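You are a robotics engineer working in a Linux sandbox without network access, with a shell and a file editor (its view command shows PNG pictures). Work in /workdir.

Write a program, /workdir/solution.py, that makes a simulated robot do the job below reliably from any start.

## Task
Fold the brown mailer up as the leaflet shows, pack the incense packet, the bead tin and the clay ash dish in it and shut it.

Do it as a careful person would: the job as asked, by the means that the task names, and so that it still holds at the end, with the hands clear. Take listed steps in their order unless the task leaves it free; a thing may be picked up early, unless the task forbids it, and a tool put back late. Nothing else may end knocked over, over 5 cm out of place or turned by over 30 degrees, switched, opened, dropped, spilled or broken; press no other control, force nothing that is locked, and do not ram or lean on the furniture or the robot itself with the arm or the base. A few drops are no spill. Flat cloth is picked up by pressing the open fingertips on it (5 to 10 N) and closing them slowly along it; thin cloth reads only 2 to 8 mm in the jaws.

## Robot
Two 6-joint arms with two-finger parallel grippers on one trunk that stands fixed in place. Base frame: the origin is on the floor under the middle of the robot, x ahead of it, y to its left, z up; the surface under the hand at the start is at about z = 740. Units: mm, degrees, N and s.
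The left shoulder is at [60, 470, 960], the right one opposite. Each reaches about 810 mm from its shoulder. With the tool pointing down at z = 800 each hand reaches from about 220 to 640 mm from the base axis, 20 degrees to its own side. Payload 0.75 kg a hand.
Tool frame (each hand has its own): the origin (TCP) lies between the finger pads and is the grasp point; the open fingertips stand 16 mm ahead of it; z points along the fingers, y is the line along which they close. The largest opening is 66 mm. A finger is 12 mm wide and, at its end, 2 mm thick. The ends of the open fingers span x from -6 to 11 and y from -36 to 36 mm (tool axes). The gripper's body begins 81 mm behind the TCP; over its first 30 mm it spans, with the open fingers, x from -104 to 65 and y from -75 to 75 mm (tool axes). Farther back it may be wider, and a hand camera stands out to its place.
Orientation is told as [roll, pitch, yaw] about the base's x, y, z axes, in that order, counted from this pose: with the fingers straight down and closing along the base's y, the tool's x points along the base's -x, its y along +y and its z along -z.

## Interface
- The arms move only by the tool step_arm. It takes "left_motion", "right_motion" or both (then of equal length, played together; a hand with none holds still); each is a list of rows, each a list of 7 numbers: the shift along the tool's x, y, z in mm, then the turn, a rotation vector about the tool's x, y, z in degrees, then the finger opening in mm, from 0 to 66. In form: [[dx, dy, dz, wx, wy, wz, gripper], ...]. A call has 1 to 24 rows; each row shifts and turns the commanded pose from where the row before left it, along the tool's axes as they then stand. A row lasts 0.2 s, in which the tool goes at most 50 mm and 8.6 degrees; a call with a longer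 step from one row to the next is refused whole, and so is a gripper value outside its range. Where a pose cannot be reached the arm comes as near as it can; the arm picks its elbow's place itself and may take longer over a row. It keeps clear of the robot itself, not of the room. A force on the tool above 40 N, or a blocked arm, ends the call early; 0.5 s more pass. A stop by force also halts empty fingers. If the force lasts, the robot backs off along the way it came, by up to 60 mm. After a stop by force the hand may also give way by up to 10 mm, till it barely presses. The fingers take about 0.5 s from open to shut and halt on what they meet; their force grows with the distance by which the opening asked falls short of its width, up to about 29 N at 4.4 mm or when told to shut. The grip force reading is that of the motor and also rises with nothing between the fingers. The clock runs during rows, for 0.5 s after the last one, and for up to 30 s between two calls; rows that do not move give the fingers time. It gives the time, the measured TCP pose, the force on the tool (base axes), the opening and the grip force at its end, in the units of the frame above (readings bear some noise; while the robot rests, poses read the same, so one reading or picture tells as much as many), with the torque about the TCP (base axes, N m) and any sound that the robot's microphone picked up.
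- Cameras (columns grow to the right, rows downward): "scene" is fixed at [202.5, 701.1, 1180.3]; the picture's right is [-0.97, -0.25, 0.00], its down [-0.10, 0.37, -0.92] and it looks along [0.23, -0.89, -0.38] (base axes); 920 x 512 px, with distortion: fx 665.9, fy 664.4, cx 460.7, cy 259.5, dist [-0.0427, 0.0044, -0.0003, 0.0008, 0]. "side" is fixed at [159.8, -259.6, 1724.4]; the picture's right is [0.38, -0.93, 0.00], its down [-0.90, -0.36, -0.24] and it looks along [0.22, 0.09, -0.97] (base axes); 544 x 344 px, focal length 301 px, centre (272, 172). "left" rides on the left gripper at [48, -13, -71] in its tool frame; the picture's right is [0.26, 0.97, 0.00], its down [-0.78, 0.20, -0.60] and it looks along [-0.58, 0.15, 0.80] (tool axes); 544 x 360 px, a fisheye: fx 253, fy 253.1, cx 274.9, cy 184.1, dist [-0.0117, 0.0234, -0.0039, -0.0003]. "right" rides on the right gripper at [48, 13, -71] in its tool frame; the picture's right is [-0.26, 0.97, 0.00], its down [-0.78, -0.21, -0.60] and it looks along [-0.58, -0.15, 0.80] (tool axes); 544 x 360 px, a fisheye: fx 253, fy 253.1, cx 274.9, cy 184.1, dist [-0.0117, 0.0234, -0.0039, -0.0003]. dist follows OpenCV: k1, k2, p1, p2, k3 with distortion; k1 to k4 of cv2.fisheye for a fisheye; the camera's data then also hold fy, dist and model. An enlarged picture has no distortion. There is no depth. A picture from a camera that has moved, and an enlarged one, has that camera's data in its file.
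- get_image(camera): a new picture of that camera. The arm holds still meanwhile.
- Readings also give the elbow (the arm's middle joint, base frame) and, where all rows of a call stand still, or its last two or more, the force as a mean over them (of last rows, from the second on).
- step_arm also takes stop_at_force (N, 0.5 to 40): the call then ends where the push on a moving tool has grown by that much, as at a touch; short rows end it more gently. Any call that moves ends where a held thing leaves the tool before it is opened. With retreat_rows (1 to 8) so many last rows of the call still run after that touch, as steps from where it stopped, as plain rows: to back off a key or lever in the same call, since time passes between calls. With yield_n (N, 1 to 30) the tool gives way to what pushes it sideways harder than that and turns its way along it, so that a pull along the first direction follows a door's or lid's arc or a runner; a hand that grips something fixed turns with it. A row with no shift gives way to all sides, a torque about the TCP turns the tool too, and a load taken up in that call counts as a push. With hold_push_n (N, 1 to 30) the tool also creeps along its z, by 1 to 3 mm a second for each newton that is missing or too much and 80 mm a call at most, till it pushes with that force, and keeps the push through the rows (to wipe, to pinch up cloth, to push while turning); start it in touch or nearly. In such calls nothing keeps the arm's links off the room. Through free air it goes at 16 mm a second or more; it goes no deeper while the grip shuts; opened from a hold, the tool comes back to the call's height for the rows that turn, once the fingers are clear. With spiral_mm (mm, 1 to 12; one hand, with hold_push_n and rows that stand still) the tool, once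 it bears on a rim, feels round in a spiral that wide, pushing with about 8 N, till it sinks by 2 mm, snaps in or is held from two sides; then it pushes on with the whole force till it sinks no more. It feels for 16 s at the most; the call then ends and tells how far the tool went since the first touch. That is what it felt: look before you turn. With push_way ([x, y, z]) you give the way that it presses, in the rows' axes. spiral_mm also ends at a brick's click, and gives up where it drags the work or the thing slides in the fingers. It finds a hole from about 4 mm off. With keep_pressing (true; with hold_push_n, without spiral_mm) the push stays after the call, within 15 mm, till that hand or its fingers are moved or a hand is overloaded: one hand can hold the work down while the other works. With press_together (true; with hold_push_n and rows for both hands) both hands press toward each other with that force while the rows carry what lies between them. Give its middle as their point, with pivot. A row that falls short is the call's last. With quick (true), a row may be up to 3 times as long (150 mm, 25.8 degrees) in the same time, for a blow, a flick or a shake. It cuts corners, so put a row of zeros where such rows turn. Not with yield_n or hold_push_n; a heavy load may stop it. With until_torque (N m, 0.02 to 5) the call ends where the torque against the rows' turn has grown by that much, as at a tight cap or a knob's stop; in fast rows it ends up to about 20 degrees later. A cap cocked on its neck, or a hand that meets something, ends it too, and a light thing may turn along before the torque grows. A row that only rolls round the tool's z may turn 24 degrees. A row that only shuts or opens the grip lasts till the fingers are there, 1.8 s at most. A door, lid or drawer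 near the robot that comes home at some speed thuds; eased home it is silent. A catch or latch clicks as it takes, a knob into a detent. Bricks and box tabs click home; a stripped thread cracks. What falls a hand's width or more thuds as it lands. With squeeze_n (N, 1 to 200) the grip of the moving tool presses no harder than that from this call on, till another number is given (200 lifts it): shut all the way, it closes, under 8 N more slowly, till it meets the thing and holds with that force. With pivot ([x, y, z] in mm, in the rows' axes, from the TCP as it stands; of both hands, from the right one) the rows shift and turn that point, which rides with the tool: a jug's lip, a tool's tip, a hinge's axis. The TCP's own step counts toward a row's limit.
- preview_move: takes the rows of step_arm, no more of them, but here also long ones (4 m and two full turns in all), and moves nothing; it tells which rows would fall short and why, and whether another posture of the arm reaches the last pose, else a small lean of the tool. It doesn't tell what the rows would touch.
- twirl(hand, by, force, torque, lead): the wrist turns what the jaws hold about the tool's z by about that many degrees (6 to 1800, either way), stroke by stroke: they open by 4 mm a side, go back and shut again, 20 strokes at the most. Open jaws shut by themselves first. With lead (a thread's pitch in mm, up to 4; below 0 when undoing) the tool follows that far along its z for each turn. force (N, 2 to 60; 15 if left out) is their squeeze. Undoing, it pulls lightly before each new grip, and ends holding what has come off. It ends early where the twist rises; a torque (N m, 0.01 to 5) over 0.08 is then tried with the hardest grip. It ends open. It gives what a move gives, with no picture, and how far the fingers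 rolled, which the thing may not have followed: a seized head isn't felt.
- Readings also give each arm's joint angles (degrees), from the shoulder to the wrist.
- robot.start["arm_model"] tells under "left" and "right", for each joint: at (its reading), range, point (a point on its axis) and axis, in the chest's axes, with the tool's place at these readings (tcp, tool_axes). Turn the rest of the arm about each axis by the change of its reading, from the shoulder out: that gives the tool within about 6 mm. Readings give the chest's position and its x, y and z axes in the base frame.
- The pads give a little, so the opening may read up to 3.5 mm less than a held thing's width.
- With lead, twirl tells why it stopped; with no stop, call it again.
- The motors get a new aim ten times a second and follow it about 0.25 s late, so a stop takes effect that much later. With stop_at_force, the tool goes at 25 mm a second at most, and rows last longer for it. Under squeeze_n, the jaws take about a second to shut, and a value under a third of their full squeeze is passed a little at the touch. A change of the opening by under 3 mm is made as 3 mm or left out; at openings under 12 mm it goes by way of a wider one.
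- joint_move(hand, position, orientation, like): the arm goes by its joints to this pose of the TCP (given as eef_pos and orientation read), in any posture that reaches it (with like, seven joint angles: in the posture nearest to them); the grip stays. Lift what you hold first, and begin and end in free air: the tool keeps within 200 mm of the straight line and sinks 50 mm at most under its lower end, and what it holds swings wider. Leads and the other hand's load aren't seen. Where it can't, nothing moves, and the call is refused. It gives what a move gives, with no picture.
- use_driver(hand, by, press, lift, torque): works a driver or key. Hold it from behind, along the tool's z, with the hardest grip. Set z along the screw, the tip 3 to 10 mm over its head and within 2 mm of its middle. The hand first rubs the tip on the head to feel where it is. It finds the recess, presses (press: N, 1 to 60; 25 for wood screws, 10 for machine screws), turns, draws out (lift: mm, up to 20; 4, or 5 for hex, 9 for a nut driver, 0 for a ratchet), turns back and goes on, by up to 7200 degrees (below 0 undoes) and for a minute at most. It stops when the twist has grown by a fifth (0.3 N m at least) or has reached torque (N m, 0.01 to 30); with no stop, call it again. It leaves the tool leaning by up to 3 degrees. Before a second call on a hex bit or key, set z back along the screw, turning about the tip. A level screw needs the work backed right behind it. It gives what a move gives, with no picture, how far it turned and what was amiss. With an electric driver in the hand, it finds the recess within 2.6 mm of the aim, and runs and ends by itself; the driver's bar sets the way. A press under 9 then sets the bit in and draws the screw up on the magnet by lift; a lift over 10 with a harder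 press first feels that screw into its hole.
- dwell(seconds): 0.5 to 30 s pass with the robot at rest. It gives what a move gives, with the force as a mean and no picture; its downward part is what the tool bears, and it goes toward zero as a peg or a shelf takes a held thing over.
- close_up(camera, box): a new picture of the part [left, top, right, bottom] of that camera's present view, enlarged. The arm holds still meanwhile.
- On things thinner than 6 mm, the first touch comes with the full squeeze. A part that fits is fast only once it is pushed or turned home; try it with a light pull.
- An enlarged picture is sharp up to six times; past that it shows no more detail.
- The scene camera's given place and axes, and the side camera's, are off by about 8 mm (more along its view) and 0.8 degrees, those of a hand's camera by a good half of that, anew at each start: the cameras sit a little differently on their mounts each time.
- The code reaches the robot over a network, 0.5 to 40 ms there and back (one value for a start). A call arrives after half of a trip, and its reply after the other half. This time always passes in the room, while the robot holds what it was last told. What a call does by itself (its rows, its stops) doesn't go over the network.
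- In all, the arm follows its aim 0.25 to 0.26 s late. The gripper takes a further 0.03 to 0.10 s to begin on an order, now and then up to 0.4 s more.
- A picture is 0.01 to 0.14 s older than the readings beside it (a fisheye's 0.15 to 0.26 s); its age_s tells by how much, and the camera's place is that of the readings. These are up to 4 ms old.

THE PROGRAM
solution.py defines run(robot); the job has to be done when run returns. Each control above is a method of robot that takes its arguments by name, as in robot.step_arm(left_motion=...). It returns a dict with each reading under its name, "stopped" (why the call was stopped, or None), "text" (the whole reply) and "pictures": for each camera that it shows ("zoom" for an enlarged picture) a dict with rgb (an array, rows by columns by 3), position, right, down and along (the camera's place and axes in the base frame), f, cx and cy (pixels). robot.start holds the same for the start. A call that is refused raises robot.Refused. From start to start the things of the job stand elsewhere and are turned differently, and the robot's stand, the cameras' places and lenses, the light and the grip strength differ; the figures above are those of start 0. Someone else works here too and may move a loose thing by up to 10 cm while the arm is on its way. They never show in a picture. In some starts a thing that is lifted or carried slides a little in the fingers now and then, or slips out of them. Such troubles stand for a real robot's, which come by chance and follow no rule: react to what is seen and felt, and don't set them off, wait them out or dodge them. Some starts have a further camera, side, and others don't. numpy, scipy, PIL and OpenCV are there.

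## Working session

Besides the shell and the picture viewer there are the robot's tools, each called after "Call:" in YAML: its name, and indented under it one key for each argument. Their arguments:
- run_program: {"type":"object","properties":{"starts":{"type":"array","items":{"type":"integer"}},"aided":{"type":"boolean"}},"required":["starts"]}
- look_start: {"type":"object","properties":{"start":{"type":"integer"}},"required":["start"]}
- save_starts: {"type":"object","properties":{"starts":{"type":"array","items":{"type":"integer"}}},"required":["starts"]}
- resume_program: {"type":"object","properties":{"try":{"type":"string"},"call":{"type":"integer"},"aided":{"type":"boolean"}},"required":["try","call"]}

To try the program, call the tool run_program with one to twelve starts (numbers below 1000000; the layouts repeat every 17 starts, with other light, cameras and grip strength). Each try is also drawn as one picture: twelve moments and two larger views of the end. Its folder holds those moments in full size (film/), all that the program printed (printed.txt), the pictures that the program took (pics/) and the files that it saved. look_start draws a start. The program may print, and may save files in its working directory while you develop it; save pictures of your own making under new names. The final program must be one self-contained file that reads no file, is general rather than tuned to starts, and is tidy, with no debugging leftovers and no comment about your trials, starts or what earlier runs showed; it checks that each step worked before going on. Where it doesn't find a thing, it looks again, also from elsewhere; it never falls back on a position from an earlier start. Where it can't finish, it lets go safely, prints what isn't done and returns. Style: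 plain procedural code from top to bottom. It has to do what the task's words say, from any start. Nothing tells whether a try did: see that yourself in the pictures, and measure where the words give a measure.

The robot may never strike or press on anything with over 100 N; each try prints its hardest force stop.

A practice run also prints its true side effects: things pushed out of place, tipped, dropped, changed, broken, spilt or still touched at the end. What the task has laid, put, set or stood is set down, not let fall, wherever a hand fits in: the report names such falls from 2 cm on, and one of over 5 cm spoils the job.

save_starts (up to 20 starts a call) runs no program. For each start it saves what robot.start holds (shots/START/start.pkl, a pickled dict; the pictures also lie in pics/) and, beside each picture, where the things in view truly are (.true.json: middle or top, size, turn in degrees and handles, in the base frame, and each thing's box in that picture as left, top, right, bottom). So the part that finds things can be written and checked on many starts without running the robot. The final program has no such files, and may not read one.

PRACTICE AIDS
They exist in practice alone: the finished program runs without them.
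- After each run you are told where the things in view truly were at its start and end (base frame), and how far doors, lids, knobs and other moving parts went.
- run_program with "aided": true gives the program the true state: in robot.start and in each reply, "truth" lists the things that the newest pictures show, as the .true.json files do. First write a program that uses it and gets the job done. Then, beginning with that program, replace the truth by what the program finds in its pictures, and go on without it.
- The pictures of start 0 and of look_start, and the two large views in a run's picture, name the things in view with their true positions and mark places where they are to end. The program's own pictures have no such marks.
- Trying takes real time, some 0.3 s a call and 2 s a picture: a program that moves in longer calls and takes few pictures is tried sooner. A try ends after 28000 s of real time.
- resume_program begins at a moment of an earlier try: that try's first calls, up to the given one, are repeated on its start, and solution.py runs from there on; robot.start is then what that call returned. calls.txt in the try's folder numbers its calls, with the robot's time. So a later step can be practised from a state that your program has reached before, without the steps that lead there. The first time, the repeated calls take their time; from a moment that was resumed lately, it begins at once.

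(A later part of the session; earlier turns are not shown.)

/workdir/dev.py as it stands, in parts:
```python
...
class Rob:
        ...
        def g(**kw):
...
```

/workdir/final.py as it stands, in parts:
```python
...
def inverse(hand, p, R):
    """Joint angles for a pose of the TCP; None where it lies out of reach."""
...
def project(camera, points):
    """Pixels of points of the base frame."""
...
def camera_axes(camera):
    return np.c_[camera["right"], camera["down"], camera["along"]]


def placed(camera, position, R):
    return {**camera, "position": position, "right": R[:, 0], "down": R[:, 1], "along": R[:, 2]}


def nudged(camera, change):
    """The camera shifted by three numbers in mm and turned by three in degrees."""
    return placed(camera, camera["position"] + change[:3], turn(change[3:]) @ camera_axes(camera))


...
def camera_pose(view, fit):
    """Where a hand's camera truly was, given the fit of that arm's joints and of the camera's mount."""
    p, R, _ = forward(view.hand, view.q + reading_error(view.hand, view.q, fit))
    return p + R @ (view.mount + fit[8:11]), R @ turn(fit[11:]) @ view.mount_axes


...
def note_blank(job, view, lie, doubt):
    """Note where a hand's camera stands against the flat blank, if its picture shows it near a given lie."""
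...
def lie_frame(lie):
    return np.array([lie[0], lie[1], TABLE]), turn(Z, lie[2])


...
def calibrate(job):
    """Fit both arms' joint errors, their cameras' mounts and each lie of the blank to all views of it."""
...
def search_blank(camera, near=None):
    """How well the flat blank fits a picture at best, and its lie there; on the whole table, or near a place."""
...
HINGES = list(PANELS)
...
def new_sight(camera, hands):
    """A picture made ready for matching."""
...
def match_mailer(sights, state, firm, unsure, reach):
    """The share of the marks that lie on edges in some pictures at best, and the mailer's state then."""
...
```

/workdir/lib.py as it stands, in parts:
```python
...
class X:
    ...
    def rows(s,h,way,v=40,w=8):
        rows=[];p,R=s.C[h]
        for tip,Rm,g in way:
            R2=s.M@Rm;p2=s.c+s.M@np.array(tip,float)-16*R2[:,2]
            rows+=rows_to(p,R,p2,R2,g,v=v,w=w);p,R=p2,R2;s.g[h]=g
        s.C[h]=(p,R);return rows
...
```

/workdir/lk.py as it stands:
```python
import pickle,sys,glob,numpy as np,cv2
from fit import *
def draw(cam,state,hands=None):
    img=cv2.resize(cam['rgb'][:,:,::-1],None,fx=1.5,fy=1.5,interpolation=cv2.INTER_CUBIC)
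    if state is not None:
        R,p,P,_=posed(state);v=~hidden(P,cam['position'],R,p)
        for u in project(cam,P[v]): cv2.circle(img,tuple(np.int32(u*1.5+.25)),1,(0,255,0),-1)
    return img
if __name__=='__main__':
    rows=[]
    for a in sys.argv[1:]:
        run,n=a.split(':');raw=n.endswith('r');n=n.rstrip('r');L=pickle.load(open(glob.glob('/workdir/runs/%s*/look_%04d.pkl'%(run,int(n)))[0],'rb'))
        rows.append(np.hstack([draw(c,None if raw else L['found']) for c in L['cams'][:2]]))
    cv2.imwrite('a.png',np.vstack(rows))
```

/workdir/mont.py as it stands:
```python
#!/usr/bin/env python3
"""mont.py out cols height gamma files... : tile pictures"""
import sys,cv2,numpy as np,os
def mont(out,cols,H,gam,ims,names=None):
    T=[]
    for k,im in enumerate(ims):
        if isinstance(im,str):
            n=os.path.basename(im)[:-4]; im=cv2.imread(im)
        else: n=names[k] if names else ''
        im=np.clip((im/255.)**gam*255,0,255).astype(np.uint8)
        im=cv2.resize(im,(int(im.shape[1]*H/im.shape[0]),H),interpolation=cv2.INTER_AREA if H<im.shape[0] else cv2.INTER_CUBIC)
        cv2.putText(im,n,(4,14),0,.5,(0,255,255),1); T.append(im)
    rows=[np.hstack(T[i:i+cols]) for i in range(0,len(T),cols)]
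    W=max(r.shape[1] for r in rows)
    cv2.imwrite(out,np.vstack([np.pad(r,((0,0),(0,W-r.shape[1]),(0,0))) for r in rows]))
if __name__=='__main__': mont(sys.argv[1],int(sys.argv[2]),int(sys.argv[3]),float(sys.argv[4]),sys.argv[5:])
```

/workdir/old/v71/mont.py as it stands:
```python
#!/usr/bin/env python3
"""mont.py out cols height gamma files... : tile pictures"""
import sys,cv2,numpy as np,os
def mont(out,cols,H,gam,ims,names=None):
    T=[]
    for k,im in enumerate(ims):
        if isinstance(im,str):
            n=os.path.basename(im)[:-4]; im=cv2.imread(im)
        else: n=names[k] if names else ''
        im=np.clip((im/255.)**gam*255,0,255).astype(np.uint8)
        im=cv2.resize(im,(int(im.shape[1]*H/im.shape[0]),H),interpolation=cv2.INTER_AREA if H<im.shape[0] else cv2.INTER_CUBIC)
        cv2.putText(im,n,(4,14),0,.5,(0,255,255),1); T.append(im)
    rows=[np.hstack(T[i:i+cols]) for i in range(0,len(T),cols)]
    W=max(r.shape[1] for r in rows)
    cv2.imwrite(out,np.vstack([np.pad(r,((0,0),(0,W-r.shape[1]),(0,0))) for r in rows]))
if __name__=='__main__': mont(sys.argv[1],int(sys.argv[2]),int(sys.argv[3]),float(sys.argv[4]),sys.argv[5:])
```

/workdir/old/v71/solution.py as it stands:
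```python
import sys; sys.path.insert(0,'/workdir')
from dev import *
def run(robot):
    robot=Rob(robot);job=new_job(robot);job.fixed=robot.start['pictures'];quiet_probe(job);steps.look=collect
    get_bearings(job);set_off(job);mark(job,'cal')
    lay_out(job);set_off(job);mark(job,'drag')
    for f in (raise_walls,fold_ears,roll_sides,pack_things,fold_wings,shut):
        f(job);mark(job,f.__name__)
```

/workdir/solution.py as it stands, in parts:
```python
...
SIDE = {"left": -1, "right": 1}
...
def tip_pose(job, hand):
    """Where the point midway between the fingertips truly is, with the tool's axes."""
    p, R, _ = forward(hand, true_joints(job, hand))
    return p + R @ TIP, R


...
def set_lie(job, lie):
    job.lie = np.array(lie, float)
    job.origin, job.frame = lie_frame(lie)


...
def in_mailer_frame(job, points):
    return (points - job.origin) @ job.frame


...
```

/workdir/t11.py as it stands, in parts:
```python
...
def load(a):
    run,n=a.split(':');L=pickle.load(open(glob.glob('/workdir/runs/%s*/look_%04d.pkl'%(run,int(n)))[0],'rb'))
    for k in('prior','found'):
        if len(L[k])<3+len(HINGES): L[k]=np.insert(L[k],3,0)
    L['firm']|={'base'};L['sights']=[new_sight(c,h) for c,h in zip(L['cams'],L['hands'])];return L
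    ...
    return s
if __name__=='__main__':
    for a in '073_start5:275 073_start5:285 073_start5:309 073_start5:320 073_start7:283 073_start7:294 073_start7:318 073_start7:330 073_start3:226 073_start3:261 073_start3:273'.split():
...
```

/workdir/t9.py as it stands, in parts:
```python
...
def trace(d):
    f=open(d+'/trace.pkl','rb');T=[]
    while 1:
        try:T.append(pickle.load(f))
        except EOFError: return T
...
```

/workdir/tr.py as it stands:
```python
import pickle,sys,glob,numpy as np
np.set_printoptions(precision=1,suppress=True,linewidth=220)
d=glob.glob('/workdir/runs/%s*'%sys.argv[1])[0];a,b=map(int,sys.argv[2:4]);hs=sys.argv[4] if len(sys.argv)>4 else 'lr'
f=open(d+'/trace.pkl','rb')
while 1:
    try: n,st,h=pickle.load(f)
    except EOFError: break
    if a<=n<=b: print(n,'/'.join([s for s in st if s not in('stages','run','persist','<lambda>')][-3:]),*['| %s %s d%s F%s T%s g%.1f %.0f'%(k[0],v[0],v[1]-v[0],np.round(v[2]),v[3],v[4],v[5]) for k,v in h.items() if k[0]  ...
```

```bash
cd /workdir; cp cand_088.py solution.py; d=$(ls -d runs/090*); cat $d/state.txt | cut -c1-170; python3 mont.py a.png 2 420 0.7 $d/z0.png $d/z1.png $d/h_left.png $d/h_right.png
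```

```text
time: 1211.6
left_eef_pos: [394.8, 26.2, 882.2]
left_orientation: [-11.0, 17.6, 89.1]
left_wrist_force: [13.9, -1.4, 14.5]
left_wrist_torque: [-0.19, -0.31, 0.16]
left_opening: 38.8
left_grip_force: 9.2
left_joint angles: [52.2, 31.7, 0.0, 80.8, 2.9, 46.9, 141.4]
left_elbow: [188.1, 305.1, 1184.0]
right_eef_pos: [381.5, -70.2, 825.3]
right_orientation: [-0.4, -68.7, 87.5]
right_wrist_force: [-2.4, -0.2, 17.2]
right_wrist_torque: [-0.11, 0.49, 0.49]
right_opening: 61.5
right_grip_force: 0.1
right_joint angles: [34.5, 38.0, 0.0, 112.7, 113.1, 53.5, -151.3]
right_elbow: [250.9, -339.0, 1160.1]
left joints allow a turn about the tool's z of: [310.0, -30.0]
chest position: [-0.1, 0.0, 960.0]
chest axes: [[1.0, 0.0, 0.0001], [0.0, 1.0, 0.0], [-0.0001, 0.0, 1.0]]
stops so far: 1, the hardest at 40 N
brown mailer {'centre': [376.0, 31.0, 742.0], 'yaw': -90.0, 'tilt': 1}
brown mailer inside {'yaw': -90.0}
brown mailer tuck flap {'centre': [393.0, 31.0, 884.0], 'now': 137.3}
brown mailer right wall top {'centre': [375.0, -59.0, 805.0], 'now': 95.3}
brown mailer lid {'centre': [418.0, 31.0, 857.0], 'now': 10.9}
brown mailer right outer wall {'centre': [375.0, -62.0, 774.0], 'now': 89.9}
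brown mailer right inner wall {'centre': [375.0, -56.0, 773.0], 'now': 85.1}
brown mailer right lid wing {'centre': [395.0, -49.0, 852.0], 'now': 95.2}
brown mailer right front ear {'centre': [345.0, -59.0, 772.0], 'now': 89.5}
brown mailer right back ear {'centre': [405.0, -59.0, 772.0], 'now': 89.5}
brown mailer left lid wing {'centre': [395.0, 113.0, 852.0], 'now': 90.5}
brown mailer front wall {'centre': [321.0, 31.0, 773.0], 'now': 89.7}
brown mailer back wall {'centre': [429.0, 31.0, 774.0], 'now': 90.3}
```

View /workdir/a.png

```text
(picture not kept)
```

```bash
cd /workdir; md5sum solution.py; cat > t17.py <<'E'
from dev import *
import builtins
P=builtins.print
n,job=pickle.load(open('runs/089_start3005/mark_shut.pkl','rb'))
job.reply={'right_eef_pos':[381.5,-70.2,825.3],'right_orientation':[-0.4,-68.7,87.5],'left_eef_pos':[394.8,26.2,882.2],'left_orientation':[-11,17.6,89.1]}
set_lie(job,[376,31,-90])
for h in SIDE: P(h,in_mailer_frame(job,tip_pose(job,h)[0]))
for d in sorted(glob.glob('runs/08[569]_start*')):
    f=open(d+'/trace.pkl','rb');rows=[]
    while 1:
        try: rows.append(pickle.load(f))
        except EOFError: break
    lag=[];last=None
    for n,st,s in rows:
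        if 'tuck_flap' in st and 'approach' not in st:
            l=np.linalg.norm(s['left'][0]-s['left'][1])
            if st[-1]=='move': lag.append([l,l])
            else: lag[-1][1]=l
    hs=[s['right'] for n,st,s in rows if 'hold_side_top' in st and 'approach' not in st]
    tk=[s['right'] for n,st,s in rows if 'tuck_flap' in st]
    P(d[5:],' '.join('%.0f/%.0f'%tuple(x) for x in lag[:8]),'| hold',hs[0][1]-hs[0][0],'tuck',tk[0][1]-tk[0][0],'T %.2f'%tk[0][3][1])
E
python3 t17.py
```

```text
6400d8edcdfd43f693e18219bef16cae  solution.py
left [ 12.9  21.  129. ]
right [ 81.  -10.4  70.3]
085_start1004 1/1 4/2 6/5 4/2 5/3 3/3 3/3 2/2 | hold [-0.3 -1.5  1. ] tuck [ 0.  -0.1  0.2] T 0.13
085_start1006 1/1 5/4 4/5 6/2 9/3 3/3 3/5 2/2 | hold [ 0. -0.  1.] tuck [ 0.3  1.7 -0. ] T 0.08
085_start1009 2/2 4/2 6/2 5/3 4/2 5/3 5/3 6/7 | hold [0.8 1.  0.3] tuck [ 1.2  2.1 -0.8] T 0.18
085_start1010 1/1 7/2 6/4 4/2 7/6 3/3 3/3 3/4 | hold [-0.4  1.1 -0.5] tuck [-0.7  1.9 -0.6] T 0.22
085_start1011 2/2 3/2 5/4 3/2 9/3 5/5 4/6 3/2 | hold [-0.6  1.   1.3] tuck [-0.7  2.   0.3] T 0.17
085_start1012 2/2 7/4 6/3 5/3 7/4 5/3 3/4 1/1 | hold [ 3.3 -0.7 -0.7] tuck [ 14.5 -10.2 -24.8] T 0.04
085_start1013 1/1 6/5 3/2 6/2 7/5 6/4 2/2 4/4 | hold [-0.3  0.3  1.7] tuck [ 1.9  2.9 -0.5] T 0.20
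085_start1018 2/2 5/6 5/1 6/3 4/3 3/3 2/2 3/2 | hold [-1.3  0.6  0.8] tuck [-2.3  0.3  0.8] T 0.13
085_start1019 1/1 5/3 5/3 3/3 7/4 4/3 4/3 4/5 | hold [ 1.4  2.  -0.4] tuck [ 1.6  3.  -0.6] T 0.18
085_start5 1/1 5/4 5/1 6/4 9/5 4/2 4/4 7/8 | hold [-0.9 -0.1  0.4] tuck [-0.2  1.3 -0.2] T 0.20
086_start2000 1/1 5/2 5/4 4/2 7/3 8/4 7/4 8/9 | hold [0.6 0.5 0.2] tuck [ 2.3 -0.3 -1.8] T 0.15
086_start2001 4/1 5/2 7/4 5/2 10/5 5/4 4/4 3/4 | hold [-0.8  0.6  0.7] tuck [-0.2  1.5 -0.1] T 0.16
086_start2002 2/2 5/5 5/1 6/4 6/2 4/2 2/2 3/3 | hold [0.2 0.2 0.8] tuck [0.3 1.6 0.1] T 0.18
086_start2003 1/1 5/1 6/2 5/2 7/4 5/2 3/3 4/6 | hold [ 1.6 -0.5 -0.1] tuck [ 4.  -0.9 -2. ] T 0.22
086_start2006 1/1 4/3 4/2 5/2 8/5 3/3 2/2 3/3 | hold [-0.4 -0.7  1.1] tuck [ 0.9  1.6 -1. ] T 0.18
086_start2008 2/2 4/2 5/3 5/2 7/4 5/4 5/5 4/2 | hold [0.6 1.1 0.6] tuck [ 0.9  2.2 -0.6] T 0.13
086_start2010 1/1 4/1 6/4 5/3 7/5 4/3 2/2 3/5 | hold [ 0.7 -0.6  0.7] tuck [ 2.6 -0.8 -1.4] T 0.26
086_start2015 2/2 5/3 4/1 6/3 7/4 3/2 3/3 6/7 | hold [ 0.7 -1.  -0. ] tuck [ 1.1 -1.1 -0.5] T 0.21
089_start3005 1/1 6/2 8/4 6/2 7/6 3/2 4/4 3/5 | hold [1.5 0.  0.6] tuck [ 3.  -0.2 -1.6] T 0.10
089_start3013 2/2 7/3 5/3 7/3 7/4 4/3 5/4 3/5 | hold [1.6 1.5 0.6] tuck [1.3 2.3 0.1] T 0.17
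089_start3022 1/1 4/3 5/2 5/3 7/4 3/1 3/3 3/4 | hold [1.1 0.7 0.8] tuck [ 3.4  0.  -1.6] T 0.14
```

```bash
cd /workdir; ls runs/088_start3005/pics | grep png | head -60 | tr '\n' ' '; echo; ls runs/089_start3005/pics | grep png | head -50 | tr '\n' ' '; echo; cat runs/088_start3005/pics/$(ls runs/088_start3005/pics | grep json | sed -n 6p); echo; sed -n '1,/mark lay_out/p' runs/089_start3005/log.txt | cut -c1-200; grep -n "json" t*.py lib.py lk.py | head
```

```text
000_left.png 000_right.png 000_scene.png 000_side.png 004_left.png 006_left.png 009_left.png 011_left.png 014_left.png 016_left.png 019_left.png 021_left.png 025_right.png 028_right.png 030_right.png 033_right.png 035_right.png 038_right.png 040_right.png 043_right.png 046_left.png 049_right.png 072_left.png 075_left.png 077_left.png 080_left.png 083_right.png 086_right.png 088_right.png 091_right.png 115_left.png 118_left.png 120_left.png 123_left.png 126_right.png 129_right.png 131_right.png 133_right.png 138_left.png 150_left.png 152_right.png 156_left.png 223_left.png 225_left.png 252_left.png 254_left.png 268_left.png 270_left.png 272_left.png 284_left.png 287_left.png 302_left.png 304_left.png 330_left.png 332_left.png 341_right.png 343_right.png 367_right.png 369_right.png 377_left.png 
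000_left.png 000_right.png 000_scene.png 000_side.png 004_left.png 006_left.png 009_left.png 011_left.png 014_left.png 016_left.png 019_left.png 021_left.png 025_right.png 028_right.png 030_right.png 033_right.png 035_right.png 038_right.png 040_right.png 043_right.png 046_left.png 049_right.png 073_left.png 076_left.png 078_left.png 081_left.png 084_right.png 087_right.png 089_right.png 092_right.png 115_left.png 118_left.png 120_left.png 123_left.png 126_right.png 129_right.png 131_right.png 133_right.png 138_left.png 218_left.png 220_left.png 222_left.png 236_left.png 238_left.png 251_left.png 253_left.png 268_left.png 270_left.png 295_left.png 297_left.png 
{"position": [258.5, 252.8, 870.8], "right": [0.4835, 0.7205, -0.4971], "down": [0.6907, 0.0348, 0.7223], "along": [0.5377, -0.6926, -0.4808], "f": 253.0, "cx": 274.9, "cy": 184.1, "fy": 253.1, "dist": [-0.0117, 0.0234, -0.0039, -0.0003], "model": "fisheye", "age_s": 0.219}
== mark get_bearings call 35 t 59.3 cpu 11
    [('bead tin', array([446., 296.]), 0.92), ('incense packet', array([ 500., -372.]), 0.64), ('clay ash dish', array([ 587., -207.]), 0.76)]
   [75] dragged [360.1  32.9 -85. ] err [1.1 0.9 0. ]
   [110] dragged [367.4  33.5 -89.8] err [0.4 1.5 0.2]
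   [113] seen bead tin [446. 297.] 0.90 err [0. 1.] 21
   [125] set -2.49 48.30
== mark lay_out call 127 t 209.7 cpu 29
t2.py:1:import json,glob,pickle,time
t2.py:7:    for f in sorted(glob.glob('/workdir/shots/%d/pics/*.true.json'%n)):
t2.py:8:        for t in json.load(open(f))['things']: T[t['name']]=t
t5.py:2:import json
t5.py:4:    c=json.load(open(f[:-3]+'json'));c={k:np.array(v) if isinstance(v,list) else v for k,v in c.items()};c['rgb']=cv2.imread(f)[:,:,::-1].copy();return c
t5b.py:2:import json
t6.py:10:        t=json.load(open('shots/%d/pics/000_%s.true.json'%(n,c)));t=t if isinstance(t,list) else t['things']
lib.py:1:import numpy as np, cv2, json, pickle, time
```

```bash
cd /workdir; cat > t18.py <<'E'
from dev import *
import builtins,json,copy
P=builtins.print
n,ref=pickle.load(open('runs/089_start3005/mark_shut.pkl','rb'))
def load(run,name):
    f='runs/%s/pics/%s.'%(run,name);c=json.load(open(f+'json'));c={k:np.array(v) if isinstance(v,list) else v for k,v in c.items()};c['rgb']=cv2.imread(f+'png')[:,:,::-1].copy();return c
def mkview(job,run,name):
    hand=name.split('_')[1];c=load(run,name);v0=[v for v in ref.views if v.hand==hand][0]
    R=camera_axes(c)@v0.mount_axes.T;u,_,vt=np.linalg.svd(R);R=u@vt;p=c['position']-R@v0.mount
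    v=SimpleNamespace(hand=hand,q=inverse(hand,p,R),mount=v0.mount,mount_axes=v0.mount_axes)
    v.camera=placed(c,*camera_pose(v,job.arm[hand].fit));return v
def replay(run,groups):
    job=copy.deepcopy(ref);job.views=[];job.lies=[]
    for h in SIDE: job.arm[h].fit=np.r_[np.zeros(7),-.1,np.zeros(6)]
    for lie,names in groups:
        set_lie(job,lie);job.lies.append(job.lie)
        for hand in SIDE:
            count=0
            for nm in names:
                if hand not in nm: continue
                view=mkview(job,run,nm)
                if not(count and note_blank(job,view,job.lie,1. if count<3 else .5)):
                    score,l=search_blank(view.camera,job.origin)
                    if score<.25 or not note_blank(job,view,l,1.): P('skip',nm);continue
                    if np.linalg.norm(np.subtract(l,job.lie))>35: job.lies.append(l);count=0;P('moved',nm)
                    view.lie=len(job.lies)-1
                count+=1
                if count in(1,3): calibrate(job)
        m=calibrate(job)
    P(run,np.array(job.lies));P(np.linalg.norm(m[28+3*len(job.lies):].reshape(-1,6),axis=1))
    return job
if __name__=='__main__':
    run='088_start3005';g=[f[:-4] for f in sorted(os.listdir('runs/%s/pics'%run)) if f.endswith('png')][4:]
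    job=replay(run,[([334,12,-72],g[:16]),([360,33,-85],g[18:26]),([368,35,-90],g[26:34])])
    np.set_printoptions(precision=2)
    for j in(job,ref):
        j.reply={'right_eef_pos':[381.5,-70.2,825.3],'right_orientation':[-0.4,-68.7,87.5],'left_eef_pos':[394.8,26.2,882.2],'left_orientation':[-11,17.6,89.1]}
        set_lie(j,[376,31,-90]);P(j.arm['right'].fit,in_mailer_frame(j,tip_pose(j,'right')[0]));P(j.arm['left'].fit)
    pickle.dump([job.arm[h].fit for h in SIDE],open('fit088.pkl','wb'))
    for names in(['655_right','657_right'],['664_left','666_left'],['681_left','683_left'],['726_left','728_left'],['765_left','768_left']):
        for j in(job,ref):
            vs=[mkview(j,run,nm) for nm in names];ss=[fit.new_sight(v.camera,{v.hand:(v.q,66)}) for v in vs]
            A=dict(ref.angles);A.update(lid=1,flap=0 if names[0]<'68' else 55 if names[0]<'7' else 84)
            st=np.r_[[376,31,-90] if names[0]<'7' else [340,31,-90],[A.get(k,0) for k in HINGES]]
            sh,fd=match_mailer(ss,st,ref.firm,('lid','flap'),120);P(names,'%.2f'%sh,fd[:3])
E
python3 t18.py
```

```text
088_start3005 [[334.3  13.1 -71.5]
 [362.   36.  -85.1]
 [367.6  34.9 -89. ]]
[1.3 1.3 1.8 2.  1.4 1.9 1.4 2.8 1.3 1.5 1.9 1.1 1.2 1.8 1.6 2.  1.5 1.8 1.2 1.1 1.3 1.5 1.  1.1 1.8 0.9 0.6 2.2 1.9 0.9 1.5 1.6]
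[ 1.48  0.3  -0.16 -3.18 -0.55  1.   -0.01 -0.1   0.53 -1.41  1.16  0.32 -0.14  0.06] [ 80.77 -10.7   70.29]
[ 0.44 -0.15  0.29 -1.3   0.03 -2.77  0.01 -0.1   3.51 -1.31 -5.44 -0.03  0.39  0.12]
[ 1.44  0.39 -0.21 -3.16 -0.56  0.95 -0.02 -0.07  0.49 -1.42  1.05  0.32 -0.13  0.06] [ 80.99 -10.41  70.26]
[ 0.44 -0.08  0.23 -1.27  0.05 -2.78  0.   -0.09  3.44 -1.43 -5.3  -0.04  0.41  0.11]
['655_right', '657_right'] 0.94 [383.71  30.89 -91.38]
['655_right', '657_right'] 0.94 [383.81  30.57 -91.38]
['664_left', '666_left'] 0.88 [385.06  30.82 -91.28]
['664_left', '666_left'] 0.88 [384.97  30.58 -91.29]
['681_left', '683_left'] 0.91 [388.03  28.81 -93.  ]
['681_left', '683_left'] 0.90 [387.79  28.77 -92.67]
['726_left', '728_left'] 0.90 [334.28  -5.7  -76.23]
['726_left', '728_left'] 0.90 [334.15  -5.92 -76.23]
['765_left', '768_left'] 0.90 [321.78  22.06 -77.35]
['765_left', '768_left'] 0.91 [321.69  21.78 -77.35]
```

```bash
cd /workdir; cat > t19.py <<'E'
from t18 import *
def tile(cam,lie,tag):
    o,F=lie_frame(lie);im=np.clip((cam['rgb'][:,:,::-1]/255.)**.6*255,0,255).astype(np.uint8)
    c=project(cam,o+F@[88,-6,66]).astype(int);S=8;x0,y0=c[0]-48,c[1]-24
    im=cv2.resize(im[y0:y0+48,x0:x0+96],None,fx=S,fy=S,interpolation=cv2.INTER_CUBIC)
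    def px(p): return tuple(((project(cam,o+F@np.array(p,float))-[x0,y0]+.5)*S).astype(int).tolist())
    for y in(-37,25):
        for x,col in((81,(0,0,255)),(88.5,(0,255,0))):
            cv2.line(im,px([x-2.3,y,77]),px([x+2.3,y,66]),col,1)
    for x in(84.75,94.6): cv2.line(im,px([x,-51,65.5]),px([x,-45,65.5]),(255,0,0),1);cv2.line(im,px([x,45,65.5]),px([x,51,65.5]),(255,0,0),1);cv2.line(im,px([x,-10,65.5]),px([x,-2,65.5]),(255,0,0),1)
    cv2.putText(im,tag,(5,20),0,.6,(0,255,255),2);return im
ims=[]
for names,flap in((['664_left','666_left'],0),(['681_left','683_left'],55)):
    vs=[mkview(ref,'088_start3005',nm) for nm in names];ss=[fit.new_sight(v.camera,{v.hand:(v.q,66)}) for v in vs]
    A=dict(ref.angles);A.update(lid=1,flap=flap)
    sh,fd=match_mailer(ss,np.r_[[385,30,-92],[A.get(k,0) for k in HINGES]],ref.firm,('lid','flap'),24)
    ims.append(tile(nudged(ss[1].camera,ss[1].change),fd[:3],'088 '+names[1]))
for k in('0574','0590'):
    L=pickle.load(open('runs/089_start3005/look_%s.pkl'%k,'rb'));ims.append(tile(L['cams'][1],L['found'][:3],'089 '+k))
cv2.imwrite('a.png',np.vstack([np.hstack(ims[:2]),np.hstack(ims[2:])]))
E
python3 t19.py; python3 tr.py 089_start3005 565 571 r
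```

```text
565 hold_side_top/approach/travel | r [125.3  -6.  113.1] d[-0.1  2.2  1.3] F[-1.  1.  1.] T[-0.  0. -0.] g61.5 0
566 hold_side_top/approach/arrive | r [91.9 -6.1 80.3] d[-0.4 -0.6  0.2] F[ 2. -2.  1.] T[-0.1  0.   0. ] g61.5 0
567 hold_side_top/approach/arrive | r [89.1 -5.6 78.6] d[0.1 0.6 0.7] F[ 2. -2.  2.] T[-0.   0.1  0. ] g61.5 0
568 hold_side_top/approach/arrive | r [88.3 -5.1 78. ] d[ 0.1  1.2 -0.5] F[ 2. -2.  1.] T[0. 0. 0.] g61.5 0
569 hold_side_top/approach/arrive | r [87.5 -4.6 77.5] d[-0.8  0.1  0.1] F[ 1. -3.  1.] T[-0.  0.  0.] g61.5 0
570 hold/hold_side_top/move | r [88.5 -6.  71.5] d[1.5 0.  0.6] F[-0.  0. 17.] T[ 0.   0.1 -0. ] g61.5 0
571 look/view_from/travel | r [88.5 -6.  71.5] d[1.7 0.  0.5] F[ 2.  0. 17.] T[-0.   0.1  0. ] g61.5 0
```

View /workdir/a.png

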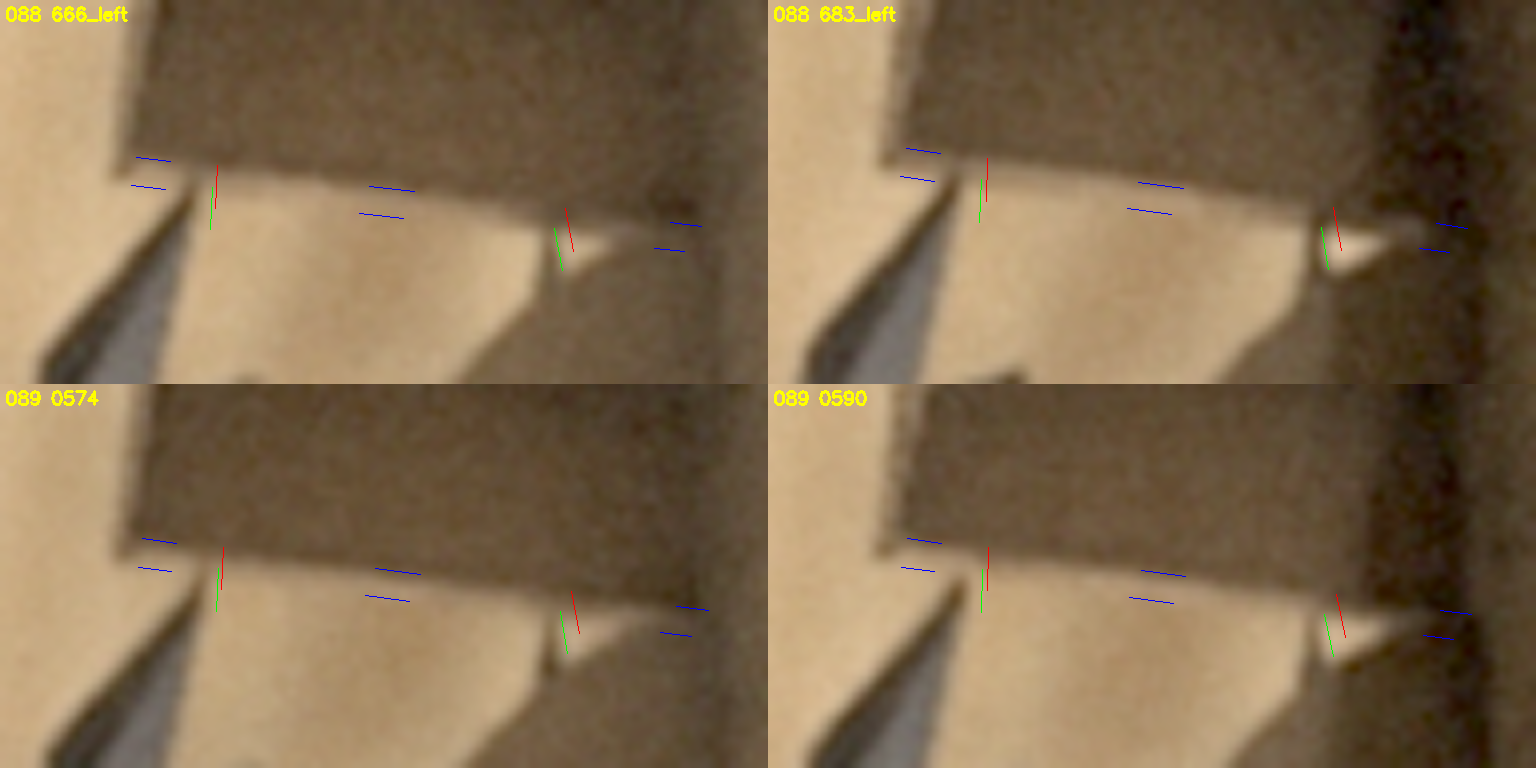

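```bash
cd /workdir && md5sum solution.py cand_088.py && wc -l solution.py core.py box.py see.py route.py fit.py work.py pack.py steps.py dev.py && ls | head -100 && ls tries | tail -20
```

```text
6400d8edcdfd43f693e18219bef16cae  solution.py
6400d8edcdfd43f693e18219bef16cae  cand_088.py
  2164 solution.py
   540 core.py
    44 box.py
   106 see.py
   148 route.py
   205 fit.py
   569 work.py
   255 pack.py
   323 steps.py
   121 dev.py
  4475 total
__pycache__
a.png
b.png
blank_raw.png
box.py
build.py
calfit.pkl
cand_088.py
chk.py
clear.py
core.py
dev.py
e1.py
ed.py
fallback_081.py
final.py
fingcams.pkl
fit.py
fit088.pkl
lib.py
lint.py
lk.py
m_scene.png
m_side.png
mock.py
mont.py
o1.txt
o2.txt
old
pack.py
pics
plot.py
route.py
runs
see.py
shots
solution.py
start0
steps.py
stiff.py
t1.py
t10.py
t11.py
t12.py
t13.py
t14.py
t15.py
t16.py
t17.py
t18.py
t19.py
t2.py
t3.py
t4.py
t5.py
t5b.py
t6.py
t7.py
t8.py
t9.py
tr.py
v.sh
vis.py
work.py
xp.pyls: cannot access 'tries': No such file or directory
```

```bash
cd /workdir && cat steps.py
```

```text
from pack import *

# ---------------------------------------------------------------- the job, step by step

def persist(job, what, hinges, step, *args):
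    """Repeat a step till it reports success; after trouble, back off and look afresh at the hinges it works on."""
    for _ in range(4):
        try:
            if step(job, *args):
                return
            print("Not yet done: " + what)
        except Failed as trouble:
            if job.carrying:
                raise
            print("Not yet done: %s (%s)" % (what, trouble))
            back_off(job)
            look(job, "right" if "right" in args else "left", *hinges)
    raise Failed("could not " + what)


def folded(job, hand, least, **expected):
    """Look whether some hinges, which should now stand at given angles, stand at some least angle."""
    expected = {name.replace("_", " "): angle for name, angle in expected.items()}
    job.angles.update(expected)
    look(job, hand, *expected)
    return all(job.angles[name] >= least for name in expected)


def in_place(job, *slack):
    return np.all(np.abs(job.lie - WORK_LIE) <= slack)


def get_bearings(job):
    """Find the flat blank, and on it calibrate both arms."""
    pictures = list(job.robot.start["pictures"].values())
    for eye, target in TABLE_VIEWS[1:4]:
        set_lie(job, max(map(search_blank, pictures))[1])
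        job.lies.append(job.lie)
        park(job, *SIDE)
        if all(survey(job, hand, range(8)) >= 3 for hand in SIDE):
            calibrate(job)
            return
        pictures = [table_view(job, hand, eye, target) for hand in SIDE]
    raise Failed("could not find the mailer")


def lay_out(job):
    """Clear a place in front of the robot and slide the flat blank there, square to the arms."""
    find_things(job, list(SIZES))
    for attempt in range(5):
        if in_place(job, 5, 7, 2.5):
            make_room(job, work_area(job.lie))
            return
        make_room(job, swept_area(job, WORK_LIE))
        drag(job, WORK_LIE + 0.07 * (WORK_LIE - job.lie))
        job.lies.append(job.lie)
        park(job, *SIDE)
        for hand in SIDE:
            survey(job, hand, range(attempt % 2, 8, 2))
        calibrate(job)
        job.probe(("dragged", job.lie))
    raise Failed("could not slide the mailer into reach")


def keep_in_place(job):
    """Slide the mailer back by its outer walls, if it has crept away."""
    for _ in range(2):
        if not in_place(job, 8, 14, 5):
            for hand in SIDE:
                hold(job, hand, hold_outer_wall, alone=False)
            slide(job, WORK_LIE)
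            look(job, "left")


def recentre(job):
    """Slide the open box back by its sides, if it has crept away."""
    if not in_place(job, 10, 10, 5):
        for hand in SIDE:
            hold(job, hand, hold_side, alone=False)
        slide(job, WORK_LIE)
        look(job, "left")


def loosen_inner_wall(job, hand):
    hold(job, OTHER[hand], hold_outer_wall if hand == "right" else hold_back_wall)
    if pry(job, hand, (165 * SIDE[hand], 0), SIDE[hand] * X, 58.4, 38):
        job.angles[hand + " inner"] = 14
        return True
    return folded(job, hand, 9, **{hand + " inner": 0})


def loosen_front_wall(job):
    hold(job, "right", hold_back_wall)
    if pry(job, "left", (-40, -56), -Y, 61, 50):
        job.angles["front"] = 18
        return True
    return folded(job, "left", 12, front=0)


def loosen_back_wall(job):
    if job.angles.get("back", 0) < 15:
        hold(job, "right", hold_back_wall)
        tip_base(job)
    return folded(job, "left", 15, front=22, back=35)


def stand_front_wall(job):
    keep_in_place(job)
    hold(job, "right", hold_outer_wall)
    raise_front_wall(job, np.clip(job.angles["front"] - 2, 15, 60))
    return folded(job, "left", 76, front=87)


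def half_raise_back_wall(job):
    keep_in_place(job)
    hold(job, "right", hold_outer_wall)
    lift_back_wall(job)
    return folded(job, "left", 45, back=52)


def stand_back_wall(job):
    keep_in_place(job)
    hold(job, "right", hold_outer_wall)
    raise_back_wall(job, min(job.angles["back"] + 6, 70))
    return folded(job, "left", 76, back=87)


def turn_in_ears(job, hand):
    keep_in_place(job)
    if not holding(job, OTHER[hand], hold_outer_wall):
        hold(job, OTHER[hand], hold_outer_wall)
        look(job, hand)
    ears = {"%s %s ear" % (hand, wall): wall for wall in ("front", "back")}
    for name, wall in ears.items():
        if job.angles[name] < 72:
            fold_ear(job, hand, wall, 86)
            job.angles[name] = 87
    job.angles.update(front=82, back=78)
    return folded(job, hand, 72, **{name: job.angles[name] for name in ears})


def square_walls(job):
    """Folding the ears bends their walls outward, and then the ears stand too high for the sides to go over them."""
    if min(job.angles["front"], job.angles["back"]) < 85:
        hold(job, "right", hold_outer_wall)
        look(job, "left", "front", "back")
        for wall, square in (("front", square_front_wall), ("back", square_back_wall)):
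            if job.angles[wall] < 86:
                square(job)
    return folded(job, "left", 85, front=88, back=88)


def stand_outer_wall(job, hand):
    hold(job, OTHER[hand], hold_floor if hand == "left" else hold_side)
    look(job, hand)
    if bent(job, hand) < 55:
        raise_side(job, hand)
        job.angles.update({hand + " top": 12, hand + " inner": 21})
    return folded(job, hand, 30, **{hand + " outer": 48})


def lock_side(job, hand):
    """Raise a side, roll its inner wall over the ears and click it home; the hand goes on holding it."""
    if hand == "left":
        persist(job, "square the walls", ["front", "back"], square_walls)
    if not stand_outer_wall(job, hand):
        return False
    clicks = job.clicks
    roll_side(job, hand)
    job.angles.update({hand + " outer": 52, hand + " top": 32, hand + " inner": 73})
    clamp_side(job, hand)
    job.holds[hand] = hold_side
    seat_side(job, hand, clicks)
    done = {"outer": 90, "top": 83, "inner": 97, "front ear": 90, "back ear": 90}
    job.angles.update({hand + " " + part: angle for part, angle in done.items()})
    job.firm.update(hand + " " + part for part in done)
    return True


def contents(job, names):
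    """Those of the named things that are seen in the box; for one that is missing, the other hand looks too."""
    seen = {}
    for hand in SIDE:
        if len(seen) < len(names):
            park(job, OTHER[hand])
            camera = look(job, hand)
            things = [spot_thing(camera, name, patch(job.origin + CARD * Z, 110, CELL)) for name in names]
            job.probe(("packed", things))
            seen = {thing.name: thing for thing in things if thing.score > 0.3 and in_box(job, thing)} | seen
    return seen


def pack_thing(job, name):
    """Set a thing in the box, where those before it leave most room, and push it to its own end if it has one."""
    names, (end, y) = list(PACKING)[:list(PACKING).index(name) + 1], PACKING[name]
    if name in job.handled:
        job.packed = contents(job, names)
    if name not in job.packed:
        recentre(job)
        if name in job.handled:
            find_things(job, [name])
        job.handled.add(name)
        place = max((np.array([x, y, CARD]) for x in range(-16, 17, 2)),
                    key=lambda place: clearance(job, name, place, job.packed.values()))
        handle(job, name, packing_lean(y), lambda hand: put_in(job, hand, name, place))
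        job.packed = contents(job, names)
    for _ in range(3):
        if name not in job.packed:
            return False
        xs = [in_mailer_frame(job, job.packed[other].place)[0] for other in names if other in job.packed]
        way = np.sign(xs[-1] - np.mean(xs[:-1] or 0))
        if not end or way * xs[-1] > end - 5:
            break
        park(job, *SIDE)
        shove(job, job.packed[name], way * end)
        job.packed = contents(job, names)
    return name in job.packed


def pack_things(job):
    """Pack the three things side by side, clear of where the wings and the flap will come."""
    for name in PACKING:
        persist(job, "pack the " + name, [], pack_thing, name)


def turn_in_wing(job, hand):
    """Fold a wing just square: any less and it meets the side's top, much more and it meets what is packed."""
    park(job, *SIDE)
    hold(job, OTHER[hand], hold_lid)
    look(job, hand)
    fold_wing(job, hand, 151 if job.angles[hand + " wing"] < 70 else 155)
    done = folded(job, hand, 88.5, **{hand + " wing": 92})
    let_go(job, OTHER[hand])
    return done


def turn_in_flap(job):
    park(job, *SIDE)
    look(job, "right")
    hold(job, "right", hold_side_top)
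    look(job, "left")
    fold_flap(job, "left")
    return folded(job, "left", 42, flap=54)


def shut_lid(job):
    if not holding(job, "right", hold_side_top):
        hold(job, "right", hold_side_top)
        look(job, "left", "lid", "flap")
    if job.angles["lid"] < 75:
        tuck_flap(job)
    else:
        approach(job, "left", *on_lid(71, 184)[:3], 30 * Z)
    close_lid(job)
    job.holds["left"] = hold_down
    for hand in ("right", "left"):
        let_go(job, hand)
    job.angles.update(lid=91, flap=88)
    park(job, *SIDE)
    return folded(job, "left", 65, lid=91, flap=115) and job.angles["lid"] > 87


def raise_walls(job):
    for hand in ("right", "left"):
        persist(job, "pry up the %s inner wall" % hand, [hand + " inner"], loosen_inner_wall, hand)
    persist(job, "pry up the front wall", ["front"], loosen_front_wall)
    persist(job, "bring the back wall off the table", ["front", "back"], loosen_back_wall)
    persist(job, "raise the front wall", ["front"], stand_front_wall)
    persist(job, "lift the back wall", ["back"], half_raise_back_wall)
    persist(job, "raise the back wall", ["back"], stand_back_wall)


def fold_ears(job):
    for hand in SIDE:
        persist(job, "fold the %s ears in" % hand, [hand + " front ear", hand + " back ear"], turn_in_ears, hand)


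def roll_sides(job):
    for hand in SIDE:
        persist(job, "roll and lock the %s side" % hand, [hand + " outer", "front", "back"], lock_side, hand)
    job.angles.update(front=89, back=90)
    job.firm.update(("front", "back"))
    slide(job, WORK_LIE - [0, 6, 0])
    park(job, *SIDE)
    look(job, "right")


def fold_wings(job):
    recentre(job)
    for hand in SIDE:
        persist(job, "fold the %s wing" % hand, [hand + " wing"], turn_in_wing, hand)


def shut(job):
    persist(job, "fold the tuck flap", ["flap"], turn_in_flap)
    persist(job, "shut the lid", ["lid", "flap"], shut_lid)
    park(job, *SIDE)


STAGES = [("find the mailer", get_bearings), ("lay it out", lay_out), ("raise its front and back", raise_walls),
          ("fold its ears in", fold_ears), ("roll and lock its sides", roll_sides), ("pack it", pack_things),
          ("fold its wings", fold_wings), ("shut it", shut)]


def give_up(job):
    """Let go safely; what cannot be set down is kept in the fingers rather than dropped."""
    try:
        if job.lie is not None and not job.carrying:
            back_off(job)
    except (Failed, job.robot.Refused) as trouble:
        print("The hands could not be taken clear: %s." % trouble)


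def run(robot):
    job = new_job(robot)
    for number, (_, stage) in enumerate(STAGES):
        try:
            stage(job)
        except (Failed, robot.Refused) as trouble:
            give_up(job)
            print("Stopped: %s. Not done: %s." % (trouble, "; ".join(what for what, _ in STAGES[number:])))
            return
    print("The mailer is folded, packed and shut.")
```

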